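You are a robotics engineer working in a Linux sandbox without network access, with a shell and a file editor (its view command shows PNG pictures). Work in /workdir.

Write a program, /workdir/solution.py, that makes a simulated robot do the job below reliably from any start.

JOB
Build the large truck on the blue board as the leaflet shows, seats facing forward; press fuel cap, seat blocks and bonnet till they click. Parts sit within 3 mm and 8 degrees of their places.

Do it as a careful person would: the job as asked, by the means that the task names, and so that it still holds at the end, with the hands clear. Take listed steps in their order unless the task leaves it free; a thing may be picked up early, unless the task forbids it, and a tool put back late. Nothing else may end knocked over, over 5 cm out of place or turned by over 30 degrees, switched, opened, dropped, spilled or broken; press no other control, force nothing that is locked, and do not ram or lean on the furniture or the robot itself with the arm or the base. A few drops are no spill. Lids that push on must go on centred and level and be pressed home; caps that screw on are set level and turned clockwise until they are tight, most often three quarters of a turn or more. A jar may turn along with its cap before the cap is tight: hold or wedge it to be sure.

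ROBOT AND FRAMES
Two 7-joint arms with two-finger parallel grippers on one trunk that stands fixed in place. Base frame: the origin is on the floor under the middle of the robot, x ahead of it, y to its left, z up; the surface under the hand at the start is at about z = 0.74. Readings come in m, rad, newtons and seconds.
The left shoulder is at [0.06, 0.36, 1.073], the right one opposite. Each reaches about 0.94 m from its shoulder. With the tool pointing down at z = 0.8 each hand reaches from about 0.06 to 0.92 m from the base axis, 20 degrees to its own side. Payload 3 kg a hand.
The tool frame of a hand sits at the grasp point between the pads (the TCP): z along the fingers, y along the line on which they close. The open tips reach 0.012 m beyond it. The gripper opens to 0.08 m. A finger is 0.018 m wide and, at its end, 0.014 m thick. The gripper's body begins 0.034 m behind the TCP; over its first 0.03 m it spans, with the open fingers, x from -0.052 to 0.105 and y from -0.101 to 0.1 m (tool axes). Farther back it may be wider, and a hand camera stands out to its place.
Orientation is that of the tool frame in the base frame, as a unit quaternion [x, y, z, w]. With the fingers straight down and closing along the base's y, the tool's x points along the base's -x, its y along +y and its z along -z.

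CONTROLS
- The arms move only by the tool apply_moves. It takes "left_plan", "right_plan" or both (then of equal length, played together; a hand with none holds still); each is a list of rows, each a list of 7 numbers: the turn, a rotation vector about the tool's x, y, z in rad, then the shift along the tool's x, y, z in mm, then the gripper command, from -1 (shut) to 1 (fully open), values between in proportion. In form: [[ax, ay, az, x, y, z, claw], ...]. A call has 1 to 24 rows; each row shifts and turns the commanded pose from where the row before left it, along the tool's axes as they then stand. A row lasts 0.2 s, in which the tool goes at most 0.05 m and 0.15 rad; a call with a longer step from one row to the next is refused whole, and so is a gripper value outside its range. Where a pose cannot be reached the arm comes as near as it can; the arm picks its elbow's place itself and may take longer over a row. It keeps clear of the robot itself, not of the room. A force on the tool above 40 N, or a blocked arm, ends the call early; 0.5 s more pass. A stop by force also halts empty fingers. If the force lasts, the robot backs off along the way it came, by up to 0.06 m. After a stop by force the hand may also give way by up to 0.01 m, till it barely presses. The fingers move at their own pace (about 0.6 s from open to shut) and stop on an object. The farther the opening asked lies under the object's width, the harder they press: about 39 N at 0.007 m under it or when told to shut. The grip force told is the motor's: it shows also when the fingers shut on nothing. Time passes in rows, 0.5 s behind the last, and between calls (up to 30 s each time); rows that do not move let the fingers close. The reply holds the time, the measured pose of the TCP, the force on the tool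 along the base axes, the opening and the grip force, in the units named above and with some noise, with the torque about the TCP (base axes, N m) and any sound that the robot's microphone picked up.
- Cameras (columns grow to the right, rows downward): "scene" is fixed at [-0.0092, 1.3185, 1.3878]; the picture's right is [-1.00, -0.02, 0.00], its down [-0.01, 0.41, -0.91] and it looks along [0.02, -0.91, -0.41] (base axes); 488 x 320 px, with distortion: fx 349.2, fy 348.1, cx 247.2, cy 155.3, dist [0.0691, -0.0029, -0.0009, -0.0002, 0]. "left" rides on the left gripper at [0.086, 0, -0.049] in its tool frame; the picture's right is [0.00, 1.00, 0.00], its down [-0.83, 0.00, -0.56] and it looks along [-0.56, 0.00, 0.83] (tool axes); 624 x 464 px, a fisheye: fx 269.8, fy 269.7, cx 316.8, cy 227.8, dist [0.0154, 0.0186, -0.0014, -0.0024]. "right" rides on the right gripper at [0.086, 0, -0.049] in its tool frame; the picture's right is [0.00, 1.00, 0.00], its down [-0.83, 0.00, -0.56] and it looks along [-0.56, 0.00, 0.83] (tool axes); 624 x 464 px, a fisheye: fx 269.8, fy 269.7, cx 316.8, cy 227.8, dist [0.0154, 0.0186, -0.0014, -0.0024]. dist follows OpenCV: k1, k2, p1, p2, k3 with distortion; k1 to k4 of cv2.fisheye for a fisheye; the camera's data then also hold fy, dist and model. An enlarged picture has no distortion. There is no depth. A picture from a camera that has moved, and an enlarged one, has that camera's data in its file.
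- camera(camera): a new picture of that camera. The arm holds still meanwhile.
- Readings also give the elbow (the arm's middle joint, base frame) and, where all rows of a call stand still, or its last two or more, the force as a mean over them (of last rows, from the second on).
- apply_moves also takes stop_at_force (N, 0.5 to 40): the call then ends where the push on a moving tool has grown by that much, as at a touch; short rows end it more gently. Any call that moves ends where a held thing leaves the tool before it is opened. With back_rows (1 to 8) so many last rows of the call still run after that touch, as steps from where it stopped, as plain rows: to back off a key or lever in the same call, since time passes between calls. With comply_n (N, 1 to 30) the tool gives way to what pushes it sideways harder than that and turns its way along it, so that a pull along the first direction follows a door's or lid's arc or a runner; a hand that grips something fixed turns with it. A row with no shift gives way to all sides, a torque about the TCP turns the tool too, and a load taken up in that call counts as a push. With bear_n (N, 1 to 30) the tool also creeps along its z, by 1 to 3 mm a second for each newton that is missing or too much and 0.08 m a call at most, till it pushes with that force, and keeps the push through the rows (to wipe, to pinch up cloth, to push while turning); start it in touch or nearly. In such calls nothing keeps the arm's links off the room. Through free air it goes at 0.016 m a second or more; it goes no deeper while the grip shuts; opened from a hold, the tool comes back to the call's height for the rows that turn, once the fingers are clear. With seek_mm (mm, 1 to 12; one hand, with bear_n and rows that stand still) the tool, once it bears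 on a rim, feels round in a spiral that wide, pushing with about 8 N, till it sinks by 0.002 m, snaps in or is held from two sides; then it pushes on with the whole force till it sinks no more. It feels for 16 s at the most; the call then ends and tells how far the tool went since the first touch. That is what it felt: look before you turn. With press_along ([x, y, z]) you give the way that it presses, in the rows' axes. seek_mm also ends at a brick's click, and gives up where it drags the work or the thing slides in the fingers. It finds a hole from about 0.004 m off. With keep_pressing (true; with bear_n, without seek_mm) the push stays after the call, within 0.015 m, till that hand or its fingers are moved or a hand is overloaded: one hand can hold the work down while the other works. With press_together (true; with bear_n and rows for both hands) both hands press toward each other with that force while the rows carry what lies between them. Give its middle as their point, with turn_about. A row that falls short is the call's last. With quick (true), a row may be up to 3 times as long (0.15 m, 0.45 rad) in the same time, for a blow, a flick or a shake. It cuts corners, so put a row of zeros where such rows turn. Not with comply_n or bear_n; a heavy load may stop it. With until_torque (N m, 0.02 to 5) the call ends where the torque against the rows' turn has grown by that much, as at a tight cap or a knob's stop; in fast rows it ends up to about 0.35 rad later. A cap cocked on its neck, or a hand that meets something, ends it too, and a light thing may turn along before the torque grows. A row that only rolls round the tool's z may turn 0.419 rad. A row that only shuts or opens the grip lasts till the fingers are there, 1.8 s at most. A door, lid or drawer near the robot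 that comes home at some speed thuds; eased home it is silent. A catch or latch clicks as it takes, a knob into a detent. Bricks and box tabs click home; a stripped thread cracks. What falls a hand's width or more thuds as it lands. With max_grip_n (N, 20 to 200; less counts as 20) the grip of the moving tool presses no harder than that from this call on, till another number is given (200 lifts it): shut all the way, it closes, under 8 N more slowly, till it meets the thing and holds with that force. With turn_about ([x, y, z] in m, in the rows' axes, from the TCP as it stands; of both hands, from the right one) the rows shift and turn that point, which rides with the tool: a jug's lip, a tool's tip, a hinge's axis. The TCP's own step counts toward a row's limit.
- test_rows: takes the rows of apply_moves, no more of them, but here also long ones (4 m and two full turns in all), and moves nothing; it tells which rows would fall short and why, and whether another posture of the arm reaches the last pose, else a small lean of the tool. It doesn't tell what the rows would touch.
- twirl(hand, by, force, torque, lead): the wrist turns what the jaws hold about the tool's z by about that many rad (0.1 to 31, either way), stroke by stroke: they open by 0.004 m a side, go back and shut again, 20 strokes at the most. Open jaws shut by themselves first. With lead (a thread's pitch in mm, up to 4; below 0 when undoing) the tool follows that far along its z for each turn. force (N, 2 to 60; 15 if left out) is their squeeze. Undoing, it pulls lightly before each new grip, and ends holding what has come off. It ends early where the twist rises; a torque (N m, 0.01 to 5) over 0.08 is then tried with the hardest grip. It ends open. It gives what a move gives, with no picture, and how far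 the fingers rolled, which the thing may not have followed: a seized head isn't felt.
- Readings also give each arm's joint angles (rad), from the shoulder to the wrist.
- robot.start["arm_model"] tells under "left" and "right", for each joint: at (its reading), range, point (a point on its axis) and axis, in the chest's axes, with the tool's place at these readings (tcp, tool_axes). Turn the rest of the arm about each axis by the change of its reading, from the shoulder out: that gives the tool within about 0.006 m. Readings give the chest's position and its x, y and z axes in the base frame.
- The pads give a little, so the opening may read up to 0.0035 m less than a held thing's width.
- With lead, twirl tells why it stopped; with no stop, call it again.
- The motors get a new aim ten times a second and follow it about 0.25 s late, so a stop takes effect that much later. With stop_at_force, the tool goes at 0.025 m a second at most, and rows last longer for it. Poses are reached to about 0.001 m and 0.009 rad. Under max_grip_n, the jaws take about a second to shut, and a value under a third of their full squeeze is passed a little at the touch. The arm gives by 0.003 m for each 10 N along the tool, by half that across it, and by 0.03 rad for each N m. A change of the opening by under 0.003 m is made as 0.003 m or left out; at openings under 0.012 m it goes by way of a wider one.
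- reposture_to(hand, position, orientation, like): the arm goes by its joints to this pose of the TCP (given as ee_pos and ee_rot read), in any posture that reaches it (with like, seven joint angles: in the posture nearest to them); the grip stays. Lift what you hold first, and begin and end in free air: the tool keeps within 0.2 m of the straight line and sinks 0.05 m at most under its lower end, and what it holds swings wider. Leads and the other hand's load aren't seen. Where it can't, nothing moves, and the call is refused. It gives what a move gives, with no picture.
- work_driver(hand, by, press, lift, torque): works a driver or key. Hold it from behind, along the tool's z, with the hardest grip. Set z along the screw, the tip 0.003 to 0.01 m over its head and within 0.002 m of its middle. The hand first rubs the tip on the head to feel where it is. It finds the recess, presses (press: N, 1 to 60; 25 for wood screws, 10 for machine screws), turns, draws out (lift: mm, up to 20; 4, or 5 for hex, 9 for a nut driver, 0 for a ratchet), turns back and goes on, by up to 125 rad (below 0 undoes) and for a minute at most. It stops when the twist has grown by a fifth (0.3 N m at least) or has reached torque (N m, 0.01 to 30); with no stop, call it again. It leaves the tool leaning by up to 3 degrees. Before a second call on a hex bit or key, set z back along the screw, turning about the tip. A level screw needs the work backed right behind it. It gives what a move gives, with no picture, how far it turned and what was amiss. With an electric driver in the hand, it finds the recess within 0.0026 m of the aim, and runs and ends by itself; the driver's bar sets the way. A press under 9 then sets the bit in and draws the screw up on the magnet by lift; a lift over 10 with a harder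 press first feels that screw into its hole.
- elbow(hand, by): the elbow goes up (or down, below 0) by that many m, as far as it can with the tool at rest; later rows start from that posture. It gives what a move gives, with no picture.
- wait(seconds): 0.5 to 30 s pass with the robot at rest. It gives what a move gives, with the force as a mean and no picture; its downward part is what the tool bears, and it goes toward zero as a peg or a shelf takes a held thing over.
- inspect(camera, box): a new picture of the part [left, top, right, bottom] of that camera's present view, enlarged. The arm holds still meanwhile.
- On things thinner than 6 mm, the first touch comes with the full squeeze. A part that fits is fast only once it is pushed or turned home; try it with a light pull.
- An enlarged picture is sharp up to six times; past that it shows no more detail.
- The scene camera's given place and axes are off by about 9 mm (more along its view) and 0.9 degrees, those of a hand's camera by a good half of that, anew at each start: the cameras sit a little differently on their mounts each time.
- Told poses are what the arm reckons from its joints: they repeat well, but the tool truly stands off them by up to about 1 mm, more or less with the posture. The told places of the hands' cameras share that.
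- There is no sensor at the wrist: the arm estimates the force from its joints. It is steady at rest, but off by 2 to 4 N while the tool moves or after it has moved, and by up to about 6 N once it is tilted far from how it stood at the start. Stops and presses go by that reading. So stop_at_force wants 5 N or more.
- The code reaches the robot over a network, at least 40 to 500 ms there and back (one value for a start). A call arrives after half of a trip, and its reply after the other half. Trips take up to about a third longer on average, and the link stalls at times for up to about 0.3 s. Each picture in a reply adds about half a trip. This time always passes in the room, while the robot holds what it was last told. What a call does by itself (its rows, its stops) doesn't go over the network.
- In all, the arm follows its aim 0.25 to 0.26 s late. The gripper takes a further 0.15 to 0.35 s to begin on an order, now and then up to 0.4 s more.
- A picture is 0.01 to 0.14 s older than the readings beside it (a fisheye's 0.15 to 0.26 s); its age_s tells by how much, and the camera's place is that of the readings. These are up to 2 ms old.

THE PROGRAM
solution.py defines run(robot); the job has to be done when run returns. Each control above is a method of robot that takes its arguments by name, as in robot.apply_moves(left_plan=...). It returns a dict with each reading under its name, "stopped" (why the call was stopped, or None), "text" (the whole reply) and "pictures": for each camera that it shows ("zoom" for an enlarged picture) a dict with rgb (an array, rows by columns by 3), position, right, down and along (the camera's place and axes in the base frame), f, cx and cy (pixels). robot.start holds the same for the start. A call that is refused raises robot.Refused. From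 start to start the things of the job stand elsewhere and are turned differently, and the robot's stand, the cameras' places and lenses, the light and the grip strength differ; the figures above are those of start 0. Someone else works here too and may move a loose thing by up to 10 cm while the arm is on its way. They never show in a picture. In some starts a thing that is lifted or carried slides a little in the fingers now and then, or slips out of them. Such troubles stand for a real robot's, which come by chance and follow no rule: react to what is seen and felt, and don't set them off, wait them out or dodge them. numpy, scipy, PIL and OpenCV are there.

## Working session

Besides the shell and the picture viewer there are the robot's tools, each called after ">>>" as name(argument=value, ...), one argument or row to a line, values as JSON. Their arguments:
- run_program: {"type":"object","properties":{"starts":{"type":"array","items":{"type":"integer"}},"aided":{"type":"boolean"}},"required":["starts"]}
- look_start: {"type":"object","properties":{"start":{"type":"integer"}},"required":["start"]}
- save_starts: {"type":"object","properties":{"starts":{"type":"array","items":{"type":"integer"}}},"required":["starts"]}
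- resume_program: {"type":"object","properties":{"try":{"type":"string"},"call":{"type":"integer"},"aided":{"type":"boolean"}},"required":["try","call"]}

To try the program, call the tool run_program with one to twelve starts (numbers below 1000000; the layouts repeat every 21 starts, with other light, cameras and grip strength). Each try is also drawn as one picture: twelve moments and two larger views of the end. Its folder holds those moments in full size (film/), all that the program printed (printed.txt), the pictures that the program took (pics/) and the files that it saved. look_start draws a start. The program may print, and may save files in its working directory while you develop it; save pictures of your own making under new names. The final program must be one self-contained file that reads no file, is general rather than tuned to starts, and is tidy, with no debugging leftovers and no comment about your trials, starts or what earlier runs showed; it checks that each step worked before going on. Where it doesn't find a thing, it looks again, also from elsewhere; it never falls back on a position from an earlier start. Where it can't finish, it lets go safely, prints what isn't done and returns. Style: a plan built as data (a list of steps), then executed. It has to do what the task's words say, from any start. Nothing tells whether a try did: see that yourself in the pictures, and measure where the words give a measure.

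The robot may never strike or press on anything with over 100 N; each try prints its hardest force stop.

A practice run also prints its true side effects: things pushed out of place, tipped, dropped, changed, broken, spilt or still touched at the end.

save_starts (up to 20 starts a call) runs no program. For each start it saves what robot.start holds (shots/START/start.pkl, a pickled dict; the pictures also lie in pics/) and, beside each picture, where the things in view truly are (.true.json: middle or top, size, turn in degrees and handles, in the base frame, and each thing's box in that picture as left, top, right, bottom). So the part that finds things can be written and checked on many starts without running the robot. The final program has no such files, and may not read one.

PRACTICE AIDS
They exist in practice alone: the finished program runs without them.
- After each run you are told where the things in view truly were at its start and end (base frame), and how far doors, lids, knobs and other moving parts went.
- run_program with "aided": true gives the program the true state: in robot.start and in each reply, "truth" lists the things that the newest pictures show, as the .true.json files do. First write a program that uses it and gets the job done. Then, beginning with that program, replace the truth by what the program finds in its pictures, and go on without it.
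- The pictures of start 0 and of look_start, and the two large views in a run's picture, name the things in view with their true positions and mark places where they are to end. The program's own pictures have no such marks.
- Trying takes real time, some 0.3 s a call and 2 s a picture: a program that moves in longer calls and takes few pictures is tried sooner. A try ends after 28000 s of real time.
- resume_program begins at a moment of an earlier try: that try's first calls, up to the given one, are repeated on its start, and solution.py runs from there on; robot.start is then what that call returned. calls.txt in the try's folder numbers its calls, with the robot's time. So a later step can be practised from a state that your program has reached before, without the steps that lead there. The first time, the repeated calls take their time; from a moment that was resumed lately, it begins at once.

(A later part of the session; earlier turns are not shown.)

```bash
cd /workdir && ls -la . src dev runs && wc -l src/*.py dev/*.py
```

```text
.:
total 92
drwxr-xr-x  8 agent agent  4096 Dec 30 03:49 .
drwxr-xr-x 22 root  root   4096 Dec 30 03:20 ..
drwxr-xr-x  2 agent agent  4096 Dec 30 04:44 dev
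drwxr-xr-x  2 agent agent  4096 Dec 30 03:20 pics
drwxr-xr-x 26 agent agent  4096 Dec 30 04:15 runs
drwxr-xr-x 12 agent agent  4096 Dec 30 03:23 shots
-rw-r--r--  1 agent agent 57042 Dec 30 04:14 solution.py
drwxr-xr-x  2 agent agent  4096 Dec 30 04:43 src
drwxr-xr-x  3 agent agent  4096 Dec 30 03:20 start0

dev:
total 132
drwxr-xr-x 2 agent agent  4096 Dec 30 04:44 .
drwxr-xr-x 8 agent agent  4096 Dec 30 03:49 ..
-rw-r--r-- 1 agent agent  3202 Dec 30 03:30 base.py
-rw-r--r-- 1 agent agent  1647 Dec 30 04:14 build.py
-rw-r--r-- 1 agent agent  2759 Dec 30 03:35 cal0.py
-rw-r--r-- 1 agent agent  2520 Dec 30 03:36 cal1.py
-rw-r--r-- 1 agent agent   799 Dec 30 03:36 cal2.py
-rw-r--r-- 1 agent agent  3690 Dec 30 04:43 found0.pkl
-rw-r--r-- 1 agent agent  3690 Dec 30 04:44 found1.pkl
-rw-r--r-- 1 agent agent  3690 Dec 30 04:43 found5.pkl
-rw-r--r-- 1 agent agent  3690 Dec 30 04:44 found7.pkl
-rw-r--r-- 1 agent agent  3020 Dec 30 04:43 lib.py
-rw-r--r-- 1 agent agent  1073 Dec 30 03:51 m0.py
-rw-r--r-- 1 agent agent  2610 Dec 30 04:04 m1.py
-rw-r--r-- 1 agent agent   827 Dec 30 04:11 main_survey.py
-rw-r--r-- 1 agent agent   282 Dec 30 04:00 mv.py
-rw-r--r-- 1 agent agent  1052 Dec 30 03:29 ortho.py
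-rw-r--r-- 1 agent agent 14677 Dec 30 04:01 poses.pkl
-rw-r--r-- 1 agent agent  2784 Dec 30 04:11 rec.py
-rw-r--r-- 1 agent agent  2338 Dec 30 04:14 rp.py
-rw-r--r-- 1 agent agent   942 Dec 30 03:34 sheet.py
-rw-r--r-- 1 agent agent  1145 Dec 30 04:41 sv.py
-rw-r--r-- 1 agent agent  1738 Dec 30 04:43 t_find.py
-rw-r--r-- 1 agent agent  3418 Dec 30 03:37 tri.py
-rw-r--r-- 1 agent agent  3846 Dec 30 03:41 tri2.py
-rw-r--r-- 1 agent agent  2192 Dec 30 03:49 tri3.py
-rw-r--r-- 1 agent agent   598 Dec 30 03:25 v.py
-rw-r--r-- 1 agent agent   176 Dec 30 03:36 x0.npy
-rw-r--r-- 1 agent agent   208 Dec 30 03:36 x1.npy
-rw-r--r-- 1 agent agent   208 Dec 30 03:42 x1l.npy

runs:
total 104
drwxr-xr-x 26 agent agent 4096 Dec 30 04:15 .
drwxr-xr-x  8 agent agent 4096 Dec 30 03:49 ..
drwxr-xr-x  3 agent agent 4096 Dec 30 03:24 002_start1
drwxr-xr-x  4 agent agent 4096 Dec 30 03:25 003_start0
drwxr-xr-x  4 agent agent 4096 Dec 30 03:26 004_start0
drwxr-xr-x  4 agent agent 4096 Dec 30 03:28 005_start1
drwxr-xr-x  4 agent agent 4096 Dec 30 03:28 005_start2
drwxr-xr-x  4 agent agent 4096 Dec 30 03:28 005_start3
drwxr-xr-x  4 agent agent 4096 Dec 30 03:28 005_start5
drwxr-xr-x  4 agent agent 4096 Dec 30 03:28 005_start6
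drwxr-xr-x  4 agent agent 4096 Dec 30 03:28 005_start7
drwxr-xr-x  4 agent agent 4096 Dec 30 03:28 005_start8
drwxr-xr-x  4 agent agent 4096 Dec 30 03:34 006_start0
drwxr-xr-x  4 agent agent 4096 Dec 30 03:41 007_start0
drwxr-xr-x  4 agent agent 4096 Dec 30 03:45 008_start0
drwxr-xr-x  4 agent agent 4096 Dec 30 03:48 009_start0
drwxr-xr-x  4 agent agent 4096 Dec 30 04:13 010_start0
drwxr-xr-x  4 agent agent 4096 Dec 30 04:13 010_start1
drwxr-xr-x  4 agent agent 4096 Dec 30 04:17 011_start2
drwxr-xr-x  4 agent agent 4096 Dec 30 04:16 011_start3
drwxr-xr-x  4 agent agent 4096 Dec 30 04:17 011_start4
drwxr-xr-x  4 agent agent 4096 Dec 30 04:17 011_start5
drwxr-xr-x  4 agent agent 4096 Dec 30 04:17 011_start6
drwxr-xr-x  4 agent agent 4096 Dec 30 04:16 011_start7
drwxr-xr-x  4 agent agent 4096 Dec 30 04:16 011_start8
drwxr-xr-x  4 agent agent 4096 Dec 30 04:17 011_start9

src:
total 84
drwxr-xr-x 2 agent agent  4096 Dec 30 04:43 .
drwxr-xr-x 8 agent agent  4096 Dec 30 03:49 ..
-rw-r--r-- 1 agent agent 11885 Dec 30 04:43 a_geometry.py
-rw-r--r-- 1 agent agent  6556 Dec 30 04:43 b_models.py
-rw-r--r-- 1 agent agent 10647 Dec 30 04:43 c_vision.py
-rw-r--r-- 1 agent agent 10590 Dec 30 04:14 d_arms.py
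-rw-r--r-- 1 agent agent 11032 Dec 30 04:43 e_scene.py
-rw-r--r-- 1 agent agent  5164 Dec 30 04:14 f_setup.py
-rw-r--r-- 1 agent agent 10324 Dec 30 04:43 g_search.py
   259 src/a_geometry.py
   116 src/b_models.py
   217 src/c_vision.py
   217 src/d_arms.py
   200 src/e_scene.py
   105 src/f_setup.py
   169 src/g_search.py
    75 dev/base.py
    25 dev/build.py
    55 dev/cal0.py
    52 dev/cal1.py
    19 dev/cal2.py
    46 dev/lib.py
    13 dev/m0.py
    36 dev/m1.py
    17 dev/main_survey.py
     6 dev/mv.py
    21 dev/ortho.py
    52 dev/rec.py
    32 dev/rp.py
    16 dev/sheet.py
    16 dev/sv.py
    28 dev/t_find.py
    73 dev/tri.py
    50 dev/tri2.py
    29 dev/tri3.py
    12 dev/v.py
  1956 total
```

```bash
cd /workdir && cat src/a_geometry.py src/b_models.py
```

```text
"""Builds the large truck with two arms and their hand cameras.

Every part has a solid model that is fitted to the edges in the pictures. Grasps are chosen
against a height map of the scene, parts that lie the wrong way up are passed from hand to hand,
and every part is lined up over its place by sight, lowered by feel and checked by sight.
"""
import functools
import itertools
from dataclasses import dataclass, field

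import cv2
import numpy as np
from scipy.optimize import least_squares
from scipy.spatial import ConvexHull
from scipy.spatial.transform import Rotation

MM = 0.001
UP = np.array([0.0, 0.0, 1.0])
SIDES = (1, -1)


class Trouble(Exception):
    """A step did not work out."""


# ---------------------------------------------------------------- poses

def frame(position=(0, 0, 0), rotation=np.eye(3)):
    """A pose, or a stack of poses, as 4 x 4 matrices."""
    stack = np.broadcast_shapes(np.shape(position)[:-1], np.shape(rotation)[:-2])
    pose = np.zeros((*stack, 4, 4))
    pose[..., :3, :3], pose[..., :3, 3], pose[..., 3, 3] = rotation, position, 1.0
    return pose


def at(x=0.0, y=0.0, z=0.0, yaw=0.0, pitch=0.0, roll=0.0):
    """A pose given in millimetres and degrees."""
    turn = Rotation.from_euler("ZYX", [yaw, pitch, roll], degrees=True)
    return frame(np.array([x, y, z]) * MM, turn.as_matrix())


def inverse(pose):
    back = np.swapaxes(pose[..., :3, :3], -1, -2)
    return frame(-(back @ pose[..., :3, 3:])[..., 0], back)


def moved(pose, points):
    return points @ np.swapaxes(pose[..., :3, :3], -1, -2) + (
        pose[:3, 3] if pose.ndim == 2 else pose[..., None, :3, 3])


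def shifted(pose, offset):
    return frame(pose[..., :3, 3] + offset, pose[..., :3, :3])


def nudge(step, about):
    """The motion that turns by step[3:] about a point and then shifts by step[:3]."""
    rotation = cv2.Rodrigues(np.asarray(step[3:], float))[0]
    return frame(about - rotation @ about + step[:3], rotation)


def turn_vector(rotation):
    return Rotation.from_matrix(rotation).as_rotvec()


def turn_matrix(vector):
    return Rotation.from_rotvec(vector).as_matrix()


def difference(pose, reference):
    """The shift and turn, in outer axes, that bring the reference to the pose."""
    turn = pose[..., :3, :3] @ np.swapaxes(reference[..., :3, :3], -1, -2)
    return np.concatenate([pose[..., :3, 3] - reference[..., :3, 3], turn_vector(turn)], -1)


def norm(vectors):
    return np.linalg.norm(vectors, axis=-1)


def unit(vectors):
    return vectors / np.maximum(norm(vectors), 1e-12)[..., None]


# ---------------------------------------------------------------- solid models

class Solid:
    """A convex body, given by its corners in millimetres."""

    def __init__(self, corners, pose=None):
        self.corners = np.asarray(corners, float) * MM
        if pose is not None:
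            self.corners = moved(pose, self.corners)
        planes = []
        for plane in ConvexHull(self.corners).equations:
            if not any(np.abs(plane - known).max() < 1e-5 for known in planes):
                planes.append(plane)
        self.planes = np.array(planes)

    def heights(self, points):
        """How far the points lie above the plane of each face."""
        return points @ self.planes[:, :3].T + self.planes[:, 3]

    def edges(self):
        on_face = np.abs(self.heights(self.corners)) < 1e-7
        shared = on_face.T.astype(int) @ on_face
        for i, j in zip(*np.nonzero(np.triu(shared >= 2, 1))):
            ends = self.corners[on_face[:, i] & on_face[:, j]]
            along = ends @ np.cross(self.planes[i, :3], self.planes[j, :3])
            yield ends[along.argmin()], ends[along.argmax()], self.planes[i, :3], self.planes[j, :3]

    def skin(self, spacing):
        """Points spread over the faces, with the normals there."""
        for plane, height in zip(self.planes, self.heights(self.corners).T):
            face = self.corners[np.abs(height) < 1e-7]
            middle = face.mean(0)
            first = unit(np.cross(plane[:3], np.eye(3)[np.abs(plane[:3]).argmin()]))
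            axes = np.array([first, np.cross(plane[:3], first)])
            reach = np.floor(np.abs((face - middle) @ axes.T).max(0) / spacing)
            grid = np.meshgrid(*[np.arange(-n, n + 1) * spacing for n in reach])
            points = middle + np.stack(grid, -1).reshape(-1, 2) @ axes
            points = points[self.heights(points).max(1) < 1e-7]
            yield np.hstack([points, np.tile(plane[:3], (len(points), 1))])


def span(extent):
    """An interval, given by its ends or by its half width."""
    return (-extent, extent) if np.isscalar(extent) else tuple(sorted(extent))


def box(x, y, z, bevel=0.0, pose=None):
    spans = np.array([span(x), span(y), span(z)], float)
    corners = np.array(list(itertools.product(*spans)))
    inward = np.sign(spans.mean(1) - corners) * bevel
    return Solid(np.vstack([corners + inward * (1 - axis) for axis in np.eye(3)]), pose)


def layers(*levels, pose=None):
    """The hull of level rectangles, each given as (x extent, y extent, z)."""
    return Solid([(a, b, z) for x, y, z in levels for a in span(x) for b in span(y)], pose)


def lathe(*rings, pose=None, sides=24):
    """The hull of level circles, each given as (radius, z)."""
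    angles = np.arange(sides) * 2 * np.pi / sides
    return Solid([(r * np.cos(a), r * np.sin(a), z) for r, z in rings for a in angles], pose)


def pierced(x, y, z, holes, pose=None):
    """A box with upright rectangular holes right through it, as a list of boxes."""
    holes = [(span(a), span(b)) for a, b in holes]
    cuts = sorted({*span(x), *(end for hole, _ in holes for end in hole)})
    pieces = []
    for strip in zip(cuts, cuts[1:]):
        gaps = [end for a, b in holes if a[0] < np.mean(strip) < a[1] for end in b]
        ends = sorted([*span(y), *gaps])
        pieces += [box(strip, side, z, pose=pose) for side in zip(ends[::2], ends[1::2])]
    return pieces


def outline(corners, normal, closed=True):
    """Edges that are drawn on a face; corners in millimetres."""
    corners, normal = np.asarray(corners, float) * MM, np.asarray(normal, float)
    ends = np.roll(corners, -1, 0)
    return [(a, b, normal, normal) for a, b in list(zip(corners, ends))[:None if closed else -1]]


def circle(radius, z, up=1):
    angles = np.arange(24) * np.pi / 12
    return outline([(radius * np.cos(a), radius * np.sin(a), z) for a in angles], (0, 0, up))


class Shape:
    """A union of solids, with sample points on its edges and on its faces."""

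    def __init__(self, solids, marks=(), spacing=2.0, colour=None):
        self.solids, self.colour = solids, colour
        self.planes = np.vstack([solid.planes for solid in solids])
        self.starts = np.cumsum([0] + [len(solid.planes) for solid in solids[:-1]])
        self.corners = np.vstack([solid.corners for solid in solids])
        self.low, self.high = self.corners.min(0), self.corners.max(0)
        self.centre = (self.low + self.high) / 2
        self.radius = norm(self.corners - self.centre).max()
        samples = self.sample([e for solid in solids for e in solid.edges()], spacing * MM)
        samples = samples[self.is_crease(samples)]
        if marks:
            samples = np.vstack([samples, self.sample(marks, spacing * MM)])
        self.points, self.tangents, self.side_a, self.side_b = np.split(samples, 4, axis=1)
        bend = (self.side_a * self.side_b).sum(1)
        self.drawn = bend > 0.9999
        self.rounded = (bend > 0.9) & ~self.drawn
        skin = np.vstack([face for solid in solids for face in solid.skin(1.5 * spacing * MM)])
        skin = skin[self.distance(skin[:, :3] + 0.2 * MM * skin[:, 3:]) > 0]
        self.skin, self.skin_normals = skin[:, :3], skin[:, 3:]
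        self.hull_points = np.vstack([self.corners[ConvexHull(self.corners).vertices], self.points[::3]])

    @staticmethod
    def sample(edges, spacing):
        rows = []
        for start, end, side_a, side_b in edges:
            count = max(1, round(norm(end - start) / spacing))
            rows += [np.r_[start + (end - start) * (k + 0.5) / count, unit(end - start), side_a, side_b]
                     for k in range(count)]
        return np.array(rows)

    def is_crease(self, samples):
        """Tells true edges of the union from seams and from edges that lie inside it."""
        point, _, side_a, side_b = np.split(samples, 4, axis=1)
        cosine = (side_a * side_b).sum(1, keepdims=True)
        beyond_a, beyond_b = unit(side_a - cosine * side_b), unit(side_b - cosine * side_a)
        probes = (beyond_a - 0.1 * side_b, beyond_b - 0.1 * side_a, side_a + side_b)
        a, b, outside = (self.distance(point + 0.05 * MM * probe) < 0 for probe in probes)
        return np.where(outside, a ^ b, ~a & ~b)

    def distance(self, points):
        """Roughly how far the points lie outside the shape; negative inside it."""
        heights = points @ self.planes[:, :3].T + self.planes[:, 3]
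        return np.maximum.reduceat(heights, self.starts, axis=-1).min(-1)

    def edges_facing(self, eye, among=True):
        """The numbers of the edge samples that show from a point."""
        sight = unit(eye - self.points)
        facing_a, facing_b = (sight * self.side_a).sum(1), (sight * self.side_b).sum(1)
        shows = np.where(self.rounded, facing_a * facing_b <= 0, np.maximum(facing_a, facing_b) > 0.03)
        index = np.flatnonzero(shows & (np.abs((sight * self.tangents).sum(1)) < 0.95) & among)
        return index[self.drawn[index] | ~self.hides(self.points[index] + 0.3 * MM * sight[index], eye, -0.03 * MM)]

    def raster(self, pose):
        """The underside and top over whole millimetres of the level plane, and their first cell."""
        corners = moved(pose, self.corners)[:, :2] / MM
        first = np.floor(corners.min(0)).astype(int)
        under = np.full(np.ceil(corners.max(0)).astype(int) - first + 1, np.inf)
        top = -under
        for solid in self.solids:
            corners = moved(pose, solid.corners)[:, :2] / MM
            low, high = np.floor(corners.min(0)).astype(int), np.ceil(corners.max(0)).astype(int) + 1
            planes = solid.planes @ inverse(pose)
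            rise = np.where(np.abs(planes[:, 2]) < 1e-6, 1e-6, planes[:, 2])
            xs, ys = (np.arange(a, b)[:, None] * MM for a, b in zip(low, high))
            levels = -((xs * planes[:, 0])[:, None] + ys * planes[:, 1] + planes[:, 3] - 1e-5) / rise
            lower, upper = levels[..., rise < 0].max(-1), levels[..., rise > 0].min(-1)
            window = tuple(slice(a, b) for a, b in zip(low - first, high - first))
            under[window] = np.minimum(under[window], np.where(lower <= upper, lower, np.inf))
            top[window] = np.maximum(top[window], np.where(lower <= upper, upper, -np.inf))
        return under, top, first

    def hides(self, points, eye, margin):
        """Whether the shape, grown by a margin, stands between the points and the eye."""
        sight = eye - points
        nearest = np.clip(((self.centre - points) * sight).sum(1) / (sight * sight).sum(1), 0, 1)
        hidden = norm(points + nearest[:, None] * sight - self.centre) < self.radius + abs(margin)
        if hidden.any():
            planes = self.planes.astype(np.float32)
            near = points[hidden].astype(np.float32) @ planes[:, :3].T + (planes[:, 3] - margin)
            fall = near - (planes[:, :3] @ eye.astype(np.float32) + (planes[:, 3] - margin))
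            crossing = near / np.where(np.abs(fall) < 1e-9, np.float32(1e-9), fall)
            enters = np.maximum.reduceat(np.where(fall > -1e-9, crossing, 0), self.starts, axis=1)
            leaves = np.minimum.reduceat(np.where(fall > -1e-9, 1, crossing), self.starts, axis=1)
            hidden[hidden] = (np.maximum(enters, 0) < np.minimum(leaves, 1)).any(1)
        return hidden


# ---------------------------------------------------------------- the kit
# Sizes are in millimetres. The truck's frame lies on the board under the truck's middle,
# with x toward its front and y to its left.

POCKETS = [(x, y) for x in (-38.0, 10.0) for y in (28.0, -28.0)]
DOORWAYS = [(x, y) for y in (57.5, -57.5) for x in (-28.0, 28.0)]
DOOR_STANDS = [(x, y) for x in (-245.0, -355.0) for y in (20.0, 85.0)]
SEAT_STANDS = [(x, -145.0) for x in (-140.0, -75.0, -10.0, 55.0)]
JAMBS = ((52.7, 55.2), (59.8, 62))
TABLE_LEVEL, TABLE_EDGE = -5.0, -226.0


def around(centre, half):
    return centre - half, centre + half


def truck_shape():
    pockets = [(around(x, 14.2), around(y, 15.2)) for x, y in POCKETS] + [((43.8, 58.2), 42.2)]
    solids = [box(60.4, 62, (20, 32)), *pierced(60.4, 55.2, (32, 37), pockets),
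              box((71.6, 144.7), 40.6, (25, 44)), *pierced((71.6, 144.7), 40.6, (44, 66), [((71.6, 140.7), 36.9)]),
              *pierced((79.1, 132.8), 21.9, (44, 51), [((83.7, 128.2), 17.25)]),
              box((-144.7, -71.6), 40.6, (25, 54)),
              *pierced((-144.7, -71.6), 40.6, (54, 66), [((-140.7, -71.6), 36.9)]),
              lathe((5, 53), (5, 67), (3.8, 70), pose=at(-107)),
              lathe((4.5, 66), (4.5, 71), (3.7, 72.5), pose=at(-88, -51))]
    for end in SIDES:
        solids += pierced((60.4 * end, 71.6 * end), 62, (50, 66), [((63.8 * end, 68.3 * end), 52.1)])
        solids += [box((60.4 * end, 71.6 * end), 62, (20, 50)), box((144.7 * end, 151 * end), 58, (22, 30))]
        for side in SIDES:
            solids += [box((71.6 * end, 144.7 * end), (40.6 * side, 62 * side), (58, 66)),
                       lathe((27, -10), (27, 10), pose=at(107 * end, 51 * side, 27, roll=90)),
                       box((53.3 * end, 60.4 * end), (55.2 * side, 59.8 * side), (32, 62))]
            solids += [box((49.3 * end, 60.4 * end), (a * side, b * side), (37, 62)) for a, b in JAMBS]
    for side in SIDES:
        solids += [box(60.4, (59.8 * side, 62 * side), (32, 37)), box(2.8, (55.2 * side, 59.8 * side), (32, 62))]
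        solids += [box(6.8, (a * side, b * side), (37, 62)) for a, b in JAMBS]
    return Shape(solids, spacing=3.0)


def stands_shape():
    solids = []
    for x, y in SEAT_STANDS:
        solids += pierced(18, 15, (0, 10), [(3.4, 7.4)], at(x, y))
    for x, y in DOOR_STANDS:
        solids += pierced(30, 7, (0, 10), [(25.6, 2.2)], at(x, y))
    for x in (-300.0, -377.0):
        solids += pierced(7, 57, (0, 10), [(2.4, 52.2)], at(x, -110))
    solids += pierced(12, 47, (0, 10), [(7.2, 42.2)], at(-230, -110))
    return Shape(solids, spacing=3.0)


BOARD_X, BOARD_Y = (-430.0, 430.0), (-200.0, 130.0)
TRUCK = truck_shape()
STANDS = stands_shape()
BOARD = Shape([box(BOARD_X, BOARD_Y, (TABLE_LEVEL, 0))], spacing=12.0)
LEAFLET = Shape([layers((212, (-3, 175), 0), (212, (145, 175), 265))], spacing=20.0)
LEAFLET_ZONE = Shape([layers((700, (155, 500), TABLE_LEVEL), (700, (305, 500), 262))], spacing=100.0)


def panel_shape(facing, windows):
    """A panel whose wings point along x times facing."""
    solids = [box(2, 52, (0, 58))]
    for side in SIDES:
        solids += [box(2, (52 * side, 60 * side), (16, 58)),
                   box((2 * facing, 11 * facing), (55 * side, 60 * side), (16, 58))]
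    marks = [edge for side in SIDES for y, z in windows for edge in window(2 * side, y, z, side)]
    return Shape(solids, marks, colour="wood")


def window(x, y, z, side, swap=False):
    """The straight parts of a rounded window frame on an upright face."""
    (y0, y1), (z0, z1) = span(y), span(z)
    lines = [[(x, y0 + 4, level), (x, y1 - 4, level)] for level in (z0, z1)]
    lines += [[(x, edge, z0 + 4), (x, edge, z1 - 4)] for edge in (y0, y1)]
    order = [1, 0, 2] if swap else [0, 1, 2]
    return [edge for line in lines
            for edge in outline(np.array(line)[:, order], np.array([side, 0, 0])[order], closed=False)]


SHAPES = {
    "door": Shape([box(25, 2, (0, 72))], colour="wood",
                  marks=[edge for side in SIDES for edge in window(2 * side, 18.8, (41, 66), side, swap=True)]),
    "back panel": panel_shape(1, [(20, (35, 50.5))]),
    "windscreen": panel_shape(-1, [((3, 47), (24, 52)), ((-47, -3), (24, 52))]),
    "seat": Shape([box(15, 16, (0, 8), bevel=2), box((-15, -8), 16, (8, 38), bevel=2),
                   box((-14.5, -8.5), 8, (38, 46), bevel=1.6), layers((3, 7, 0), (3, 7, -6.8), (2, 6, -8))],
                  spacing=1.5, colour="green"),
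    "fuel cap": Shape([lathe((8.4, 0), (8.4, 12.8), (7.3, 14))], spacing=1.5, colour="red"),
    "spare tyre": Shape([lathe((26.6, 0), (26.6, 20))], colour="grey",
                        marks=circle(14.5, 19) + circle(14.5, 1, -1)),
    "dashboard": Shape([layers((6, 41, 0), (7, 42, 1), (7, 42, 26.2)), box((-9, 7), 44, (26.2, 42.3), bevel=2),
                        lathe((11.6, -0.5), (11.6, 0.5), pose=at(-15.5, 28, 42.2, pitch=-65))], colour="grey"),
    "engine": Shape([layers((21, 16, 0), (22, 17, 1), (22, 17, 13)), lathe((7.5, 13), (7.5, 18.8))]
                    + [box(20, (8 * side, 16 * side), (12, 18.2), bevel=1.4) for side in SIDES], colour="grey"),
    "roof": Shape([box(60, 52, (0, 4)), layers((71, 63, 4), (72, 64, 5), (72, 64, 8), (68, 60, 10)),
                   lathe((20, 10), (20, 21.8))], spacing=3.0, colour="wood"),
    "bonnet": Shape([box(34, 36.5, (0, 6.5)), layers((34.6, 44, 6.5), (34.6, 44, 8.3), (32, 41.4, 10.7)),
                     box(20, 15, (9, 21), bevel=1.5)], colour="wood"),
    "seat block": Shape([layers((12.8, 13.8, 0), (14, 15, 1.2), (14, 15, 9)),
                         *pierced(14, 15, (9, 17.7), [(3.3, 7.3)])], spacing=1.5, colour="wood"),
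}
COUNTS = {kind: 4 if kind in ("seat block", "seat", "door") else 1 for kind in SHAPES}
STAND_POSES = {"door": [at(x, y) for x, y in DOOR_STANDS], "back panel": [at(-300, -110)], "windscreen": [at(-377, -110)]}
SPINS = [at(yaw=yaw) for yaw in range(0, 360, 15)]
SYMMETRIES = {kind: np.array(SPINS[::12] if kind in ("seat block", "engine", "bonnet", "door", "roof") else SPINS[:1])
              for kind in SHAPES}
SYMMETRIES["fuel cap"] = np.array(SPINS)
SYMMETRIES["spare tyre"] = np.array(SPINS + [spin @ at(z=20, roll=180) for spin in SPINS])


def apart(kind, pose, other):
    """How far a part's corners would have to move between two poses that may differ by a symmetry."""
    corners = np.array(list(itertools.product(*zip(SHAPES[kind].low, SHAPES[kind].high))))
    return norm(moved(pose @ SYMMETRIES[kind], corners) - moved(other, corners)).max(1).min()
```

```bash
cd /workdir && cat src/c_vision.py
```

```text
# ---------------------------------------------------------------- pictures and model fitting

# Colours as (red - green, blue - green) of the logarithms, relative to the truck's wood, and their spreads.
COLOURS = {"wood": ((0.04, -0.05), (0.12, 0.24)), "green": ((-0.22, -0.03), (0.09, 0.17)),
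           "grey": ((-0.17, 0.29), (0.11, 0.14)), "red": ((0.7, 0.25), (0.38, 0.3))}


class View:
    """An enlarged picture, with the pose of the camera that took it."""

    def __init__(self, picture, pose, white=0.0):
        self.pose = pose
        self.focal = picture["f"]
        self.middle = np.array([picture["cx"], picture["cy"]])
        self.size = np.array(picture["rgb"].shape[1::-1])
        self.image = cv2.GaussianBlur(np.log(picture["rgb"].astype(np.float32) + 10), (0, 0), 0.9)
        self.white, self.likenesses = white, {}
        self.noise = max(0.004, 3 * float(np.median(norm(self.image[:, 2:] - self.image[:, :-2]))) / 2)
        self.blockers = []

    @property
    def eye(self):
        return self.pose[:3, 3]

    def likeness(self, colour):
        """An image that tells, from 0 to 1, how well each pixel fits a colour."""
        if colour not in self.likenesses:
            balanced = cv2.GaussianBlur(self.image, (0, 0), 0.7) - self.white
            middle, spread = np.float32(COLOURS[colour])
            away = (balanced[..., ::2] - balanced[..., 1:2] - middle) / spread
            self.likenesses[colour] = 1 / (1 + (away ** 2).sum(-1) ** 3)
        return self.likenesses[colour]

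    def project(self, points):
        """Pixel positions and depths."""
        local = (points - self.eye) @ self.pose[:3, :3]
        depth = np.maximum(local[..., 2], 1e-3)
        return self.middle + self.focal * local[..., :2] / depth[..., None], depth

    def rays(self, pixels):
        flat = (pixels - self.middle) / self.focal
        return unit(np.concatenate([flat, np.ones_like(flat[..., :1])], -1) @ self.pose[:3, :3].T)

    def holds(self, pixels, border=4):
        return ((pixels > border) & (pixels < self.size - 1 - border)).all(-1)

    def read(self, pixels, image=None):
        """The values of an image at a table of pixel positions."""
        return cv2.remap(self.image if image is None else image, pixels.astype(np.float32), None,
                         cv2.INTER_LINEAR, borderMode=cv2.BORDER_REPLICATE)

    def sees(self, points, obstacles, margin=0.4 * MM):
        """Which points are in the picture and are not behind any of the (shape, pose) pairs."""
        seen = self.holds(self.project(points)[0])
        for shape, pose in [*obstacles, *self.blockers]:
            if seen.any():
                back = inverse(pose)
                near = moved(back, points[seen] + 1.5 * MM * unit(self.eye - points[seen]))
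                seen[seen] = ~shape.hides(near, moved(back, self.eye), margin)
        return seen


def visible_edges(view, shape, pose, obstacles):
    """The numbers of the edge samples of a shape that show in a view."""
    index = shape.edges_facing(moved(inverse(pose), view.eye), view.holds(view.project(moved(pose, shape.points))[0]))
    return index[view.sees(moved(pose, shape.points[index]), obstacles)]


class Matches:
    """Candidate picture edges across the projected model edges, for one view."""

    def __init__(self, view, points, tangents, reach, colour=None, lines=False):
        self.view = view
        self.pixels, depth = view.project(points)
        along = unit(view.project(points + MM * tangents)[0] - self.pixels)
        self.normals = along[:, ::-1] * [-1, 1]
        self.scale = view.focal / depth
        half = int(np.ceil(max(2.0, reach * np.median(self.scale)))) + 3
        steps = np.arange(-half, half + 1.0)
        across = self.pixels[:, None] + self.normals[:, None] * steps[:, None]
        before, middle, after = (view.read(across + k * along[:, None]) for k in (-1.5, 0, 1.5))
        profile = (before + middle + after) / 3
        if lines:
            red = profile[..., 0]
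            strength = (red[:, 2:-2] - np.maximum(red[:, :-4], red[:, 4:])) / 2
            strength = np.pad(strength * (profile[..., 2] > red + 0.1).all(1, keepdims=True), ((0, 0), (1, 1)))
        else:
            strength = norm(profile[:, 2:] - profile[:, :-2]) / 2 - norm(after - before)[:, 1:-1] / 3
        low, peak, high = strength[:, :-2], strength[:, 1:-1], strength[:, 2:]
        is_peak = (peak > low) & (peak >= high) & (peak > 0.7 * view.noise)
        self.offsets = steps[2:-2] + np.where(is_peak, 0.5 * (high - low) / np.maximum(2 * peak - low - high, 1e-9), 0)
        self.support = np.where(is_peak, np.abs(peak) / (np.abs(peak) + 2 * view.noise), 0)
        if colour:
            beside = [view.read(across[:, 2:-2] + k * self.normals[:, None], view.likeness(colour)) for k in (-3, 3)]
            self.support *= 0.2 + 0.8 * np.maximum(*beside)

    def choose(self, points, width):
        """For moved points: the gap to the likeliest edge in metres, its support, and the slope."""
        pixels, depth = self.view.project(points)
        gaps = (self.offsets - ((pixels - self.pixels) * self.normals).sum(1)[:, None]) / self.scale[:, None]
        width = np.maximum(width, 0.7 / self.scale)[:, None]
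        merit = self.support * np.exp(-0.5 * (gaps / width) ** 2)
        best = np.arange(len(points)), merit.argmax(1)
        flat = (pixels - self.view.middle) / self.view.focal
        slope = np.c_[self.normals, -(flat * self.normals).sum(1)] @ self.view.pose[:3, :3].T
        return gaps[best], merit[best], slope


def narrowing(reach):
    """Ever finer tolerances for matching edges."""
    return np.geomspace(reach / 2, 0.3 * MM, 1 + max(1, round(np.log(reach / (0.6 * MM)) / np.log(2.3))))


@dataclass
class Fit:
    pose: np.ndarray
    score: float
    count: int
    information: np.ndarray = None


def fit(views, shape, pose, obstacles=(), reach=3 * MM, slack=(0.01, 0.3)):
    """Moves a shape until its edges lie on those in the views.

    slack is the expected error of the pose as (metres, radians), or a matrix that weighs a step from it.
    """
    prior = np.diag(np.repeat(slack, 3) ** -2.0) if np.ndim(slack) == 1 else slack
    start, information, merits = pose, prior, np.zeros(1)
    for width in narrowing(reach):
        found = []
        for view in views:
            index = visible_edges(view, shape, pose, obstacles)
            if len(index):
                tangents = shape.tangents[index] @ pose[:3, :3].T
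                found.append((index, Matches(view, moved(pose, shape.points[index]), tangents, 2.5 * width, shape.colour)))
        if not found:
            return Fit(pose, 0.0, 0, prior)
        for _ in range(4):
            centre = moved(pose, shape.centre)
            away = np.r_[centre - moved(start, shape.centre), difference(pose, start)[3:]]
            information, pull, merits = prior.copy(), -prior @ away, []
            for index, matches in found:
                points = moved(pose, shape.points[index])
                gaps, merit, slope = matches.choose(points, width)
                rows = np.hstack([slope, np.cross(points - centre, slope)])
                weighted = rows.T * merit / (3 * width) ** 2
                information += weighted @ rows
                pull += weighted @ gaps
                merits.append(merit)
            pose = nudge(np.linalg.solve(information, pull), centre) @ pose
        merits = np.concatenate(merits)
    return Fit(pose, float(merits.mean()) * filled(views, shape, pose, obstacles), len(merits), information)


def filled(views, shape, pose, obstacles):
    """How far the shape's faces show its own colour."""
    every = max(1, len(shape.skin) // 250)
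    points, normals = moved(pose, shape.skin[::every]), shape.skin_normals[::every] @ pose[:3, :3].T
    total, weight = 0.0, 1e-6
    for view in views:
        facing = (unit(view.eye - points) * normals).sum(1)
        shows = facing > 0.1
        shows[shows] = view.sees(points[shows], obstacles)
        if shows.any():
            total += facing[shows] @ view.read(view.project(points[shows])[0][None], view.likeness(shape.colour))[0]
            weight += facing[shows].sum()
    return min(1.0, 0.3 + total / weight)


def grid_lines():
    """Sample points and directions of the lines that are printed on the board."""
    xs, ys = np.arange(-400, 401, 20.0), np.arange(-185, 116, 20.0)
    rows = [(x + 10, y, 0, 1, 0, 0) for x in xs[:-1] for y in ys]
    rows += [(x, y + 10, 0, 0, 1, 0) for x in xs for y in ys[:-1]]
    return np.array(rows)[:, :3] * MM, np.array(rows)[:, 3:]


GRID_POINTS, GRID_TANGENTS = grid_lines()
FIXTURES = (TRUCK, STANDS, BOARD)


def landmarks(view, site, obstacles, reach):
    """Matches for the fixed things at the site: a list of (points in the site's frame, matches)."""
    found = []
    for shape in FIXTURES:
        others = [(other, site) for other in (TRUCK, STANDS) if other is not shape]
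        index = visible_edges(view, shape, site, [*others, *obstacles])
        found.append((shape.points[index], shape.tangents[index], False))
    shows = view.sees(moved(site, GRID_POINTS), [(TRUCK, site), (STANDS, site), *obstacles], 2 * MM)
    found.append((GRID_POINTS[shows], GRID_TANGENTS[shows], True))
    return [(points, Matches(view, moved(site, points), tangents @ site[:3, :3].T, reach, lines=lines))
            for points, tangents, lines in found if len(points)]


def register(view, site, obstacles=(), reach=2 * MM, slack=(0.001, 0.003), about=None):
    """Corrects the pose of a view by the fixed things in it; returns the share that matched."""
    prior = np.diag(np.repeat(slack, 3) ** -2.0)
    about = view.eye.copy() if about is None else about
    total, merits = np.zeros(6), [np.zeros(1)]
    for width in narrowing(reach):
        found, seen = landmarks(view, site, obstacles, 2.5 * width), site
        for _ in range(4):
            information, pull, merits = prior.copy(), -prior @ total, [np.zeros(1)]
            for points, matches in found:
                points = moved(seen, points)
                gaps, merit, slope = matches.choose(points, width)
                rows = np.hstack([slope, np.cross(points - about, slope)])
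                weighted = rows.T * merit / (3 * width) ** 2
                information += weighted @ rows
                pull += weighted @ gaps
                merits.append(merit)
            step = np.linalg.solve(information, pull)
            seen, total = nudge(step, about) @ seen, total + step
        view.pose = site @ inverse(seen) @ view.pose
    return float(np.concatenate(merits).mean())
```

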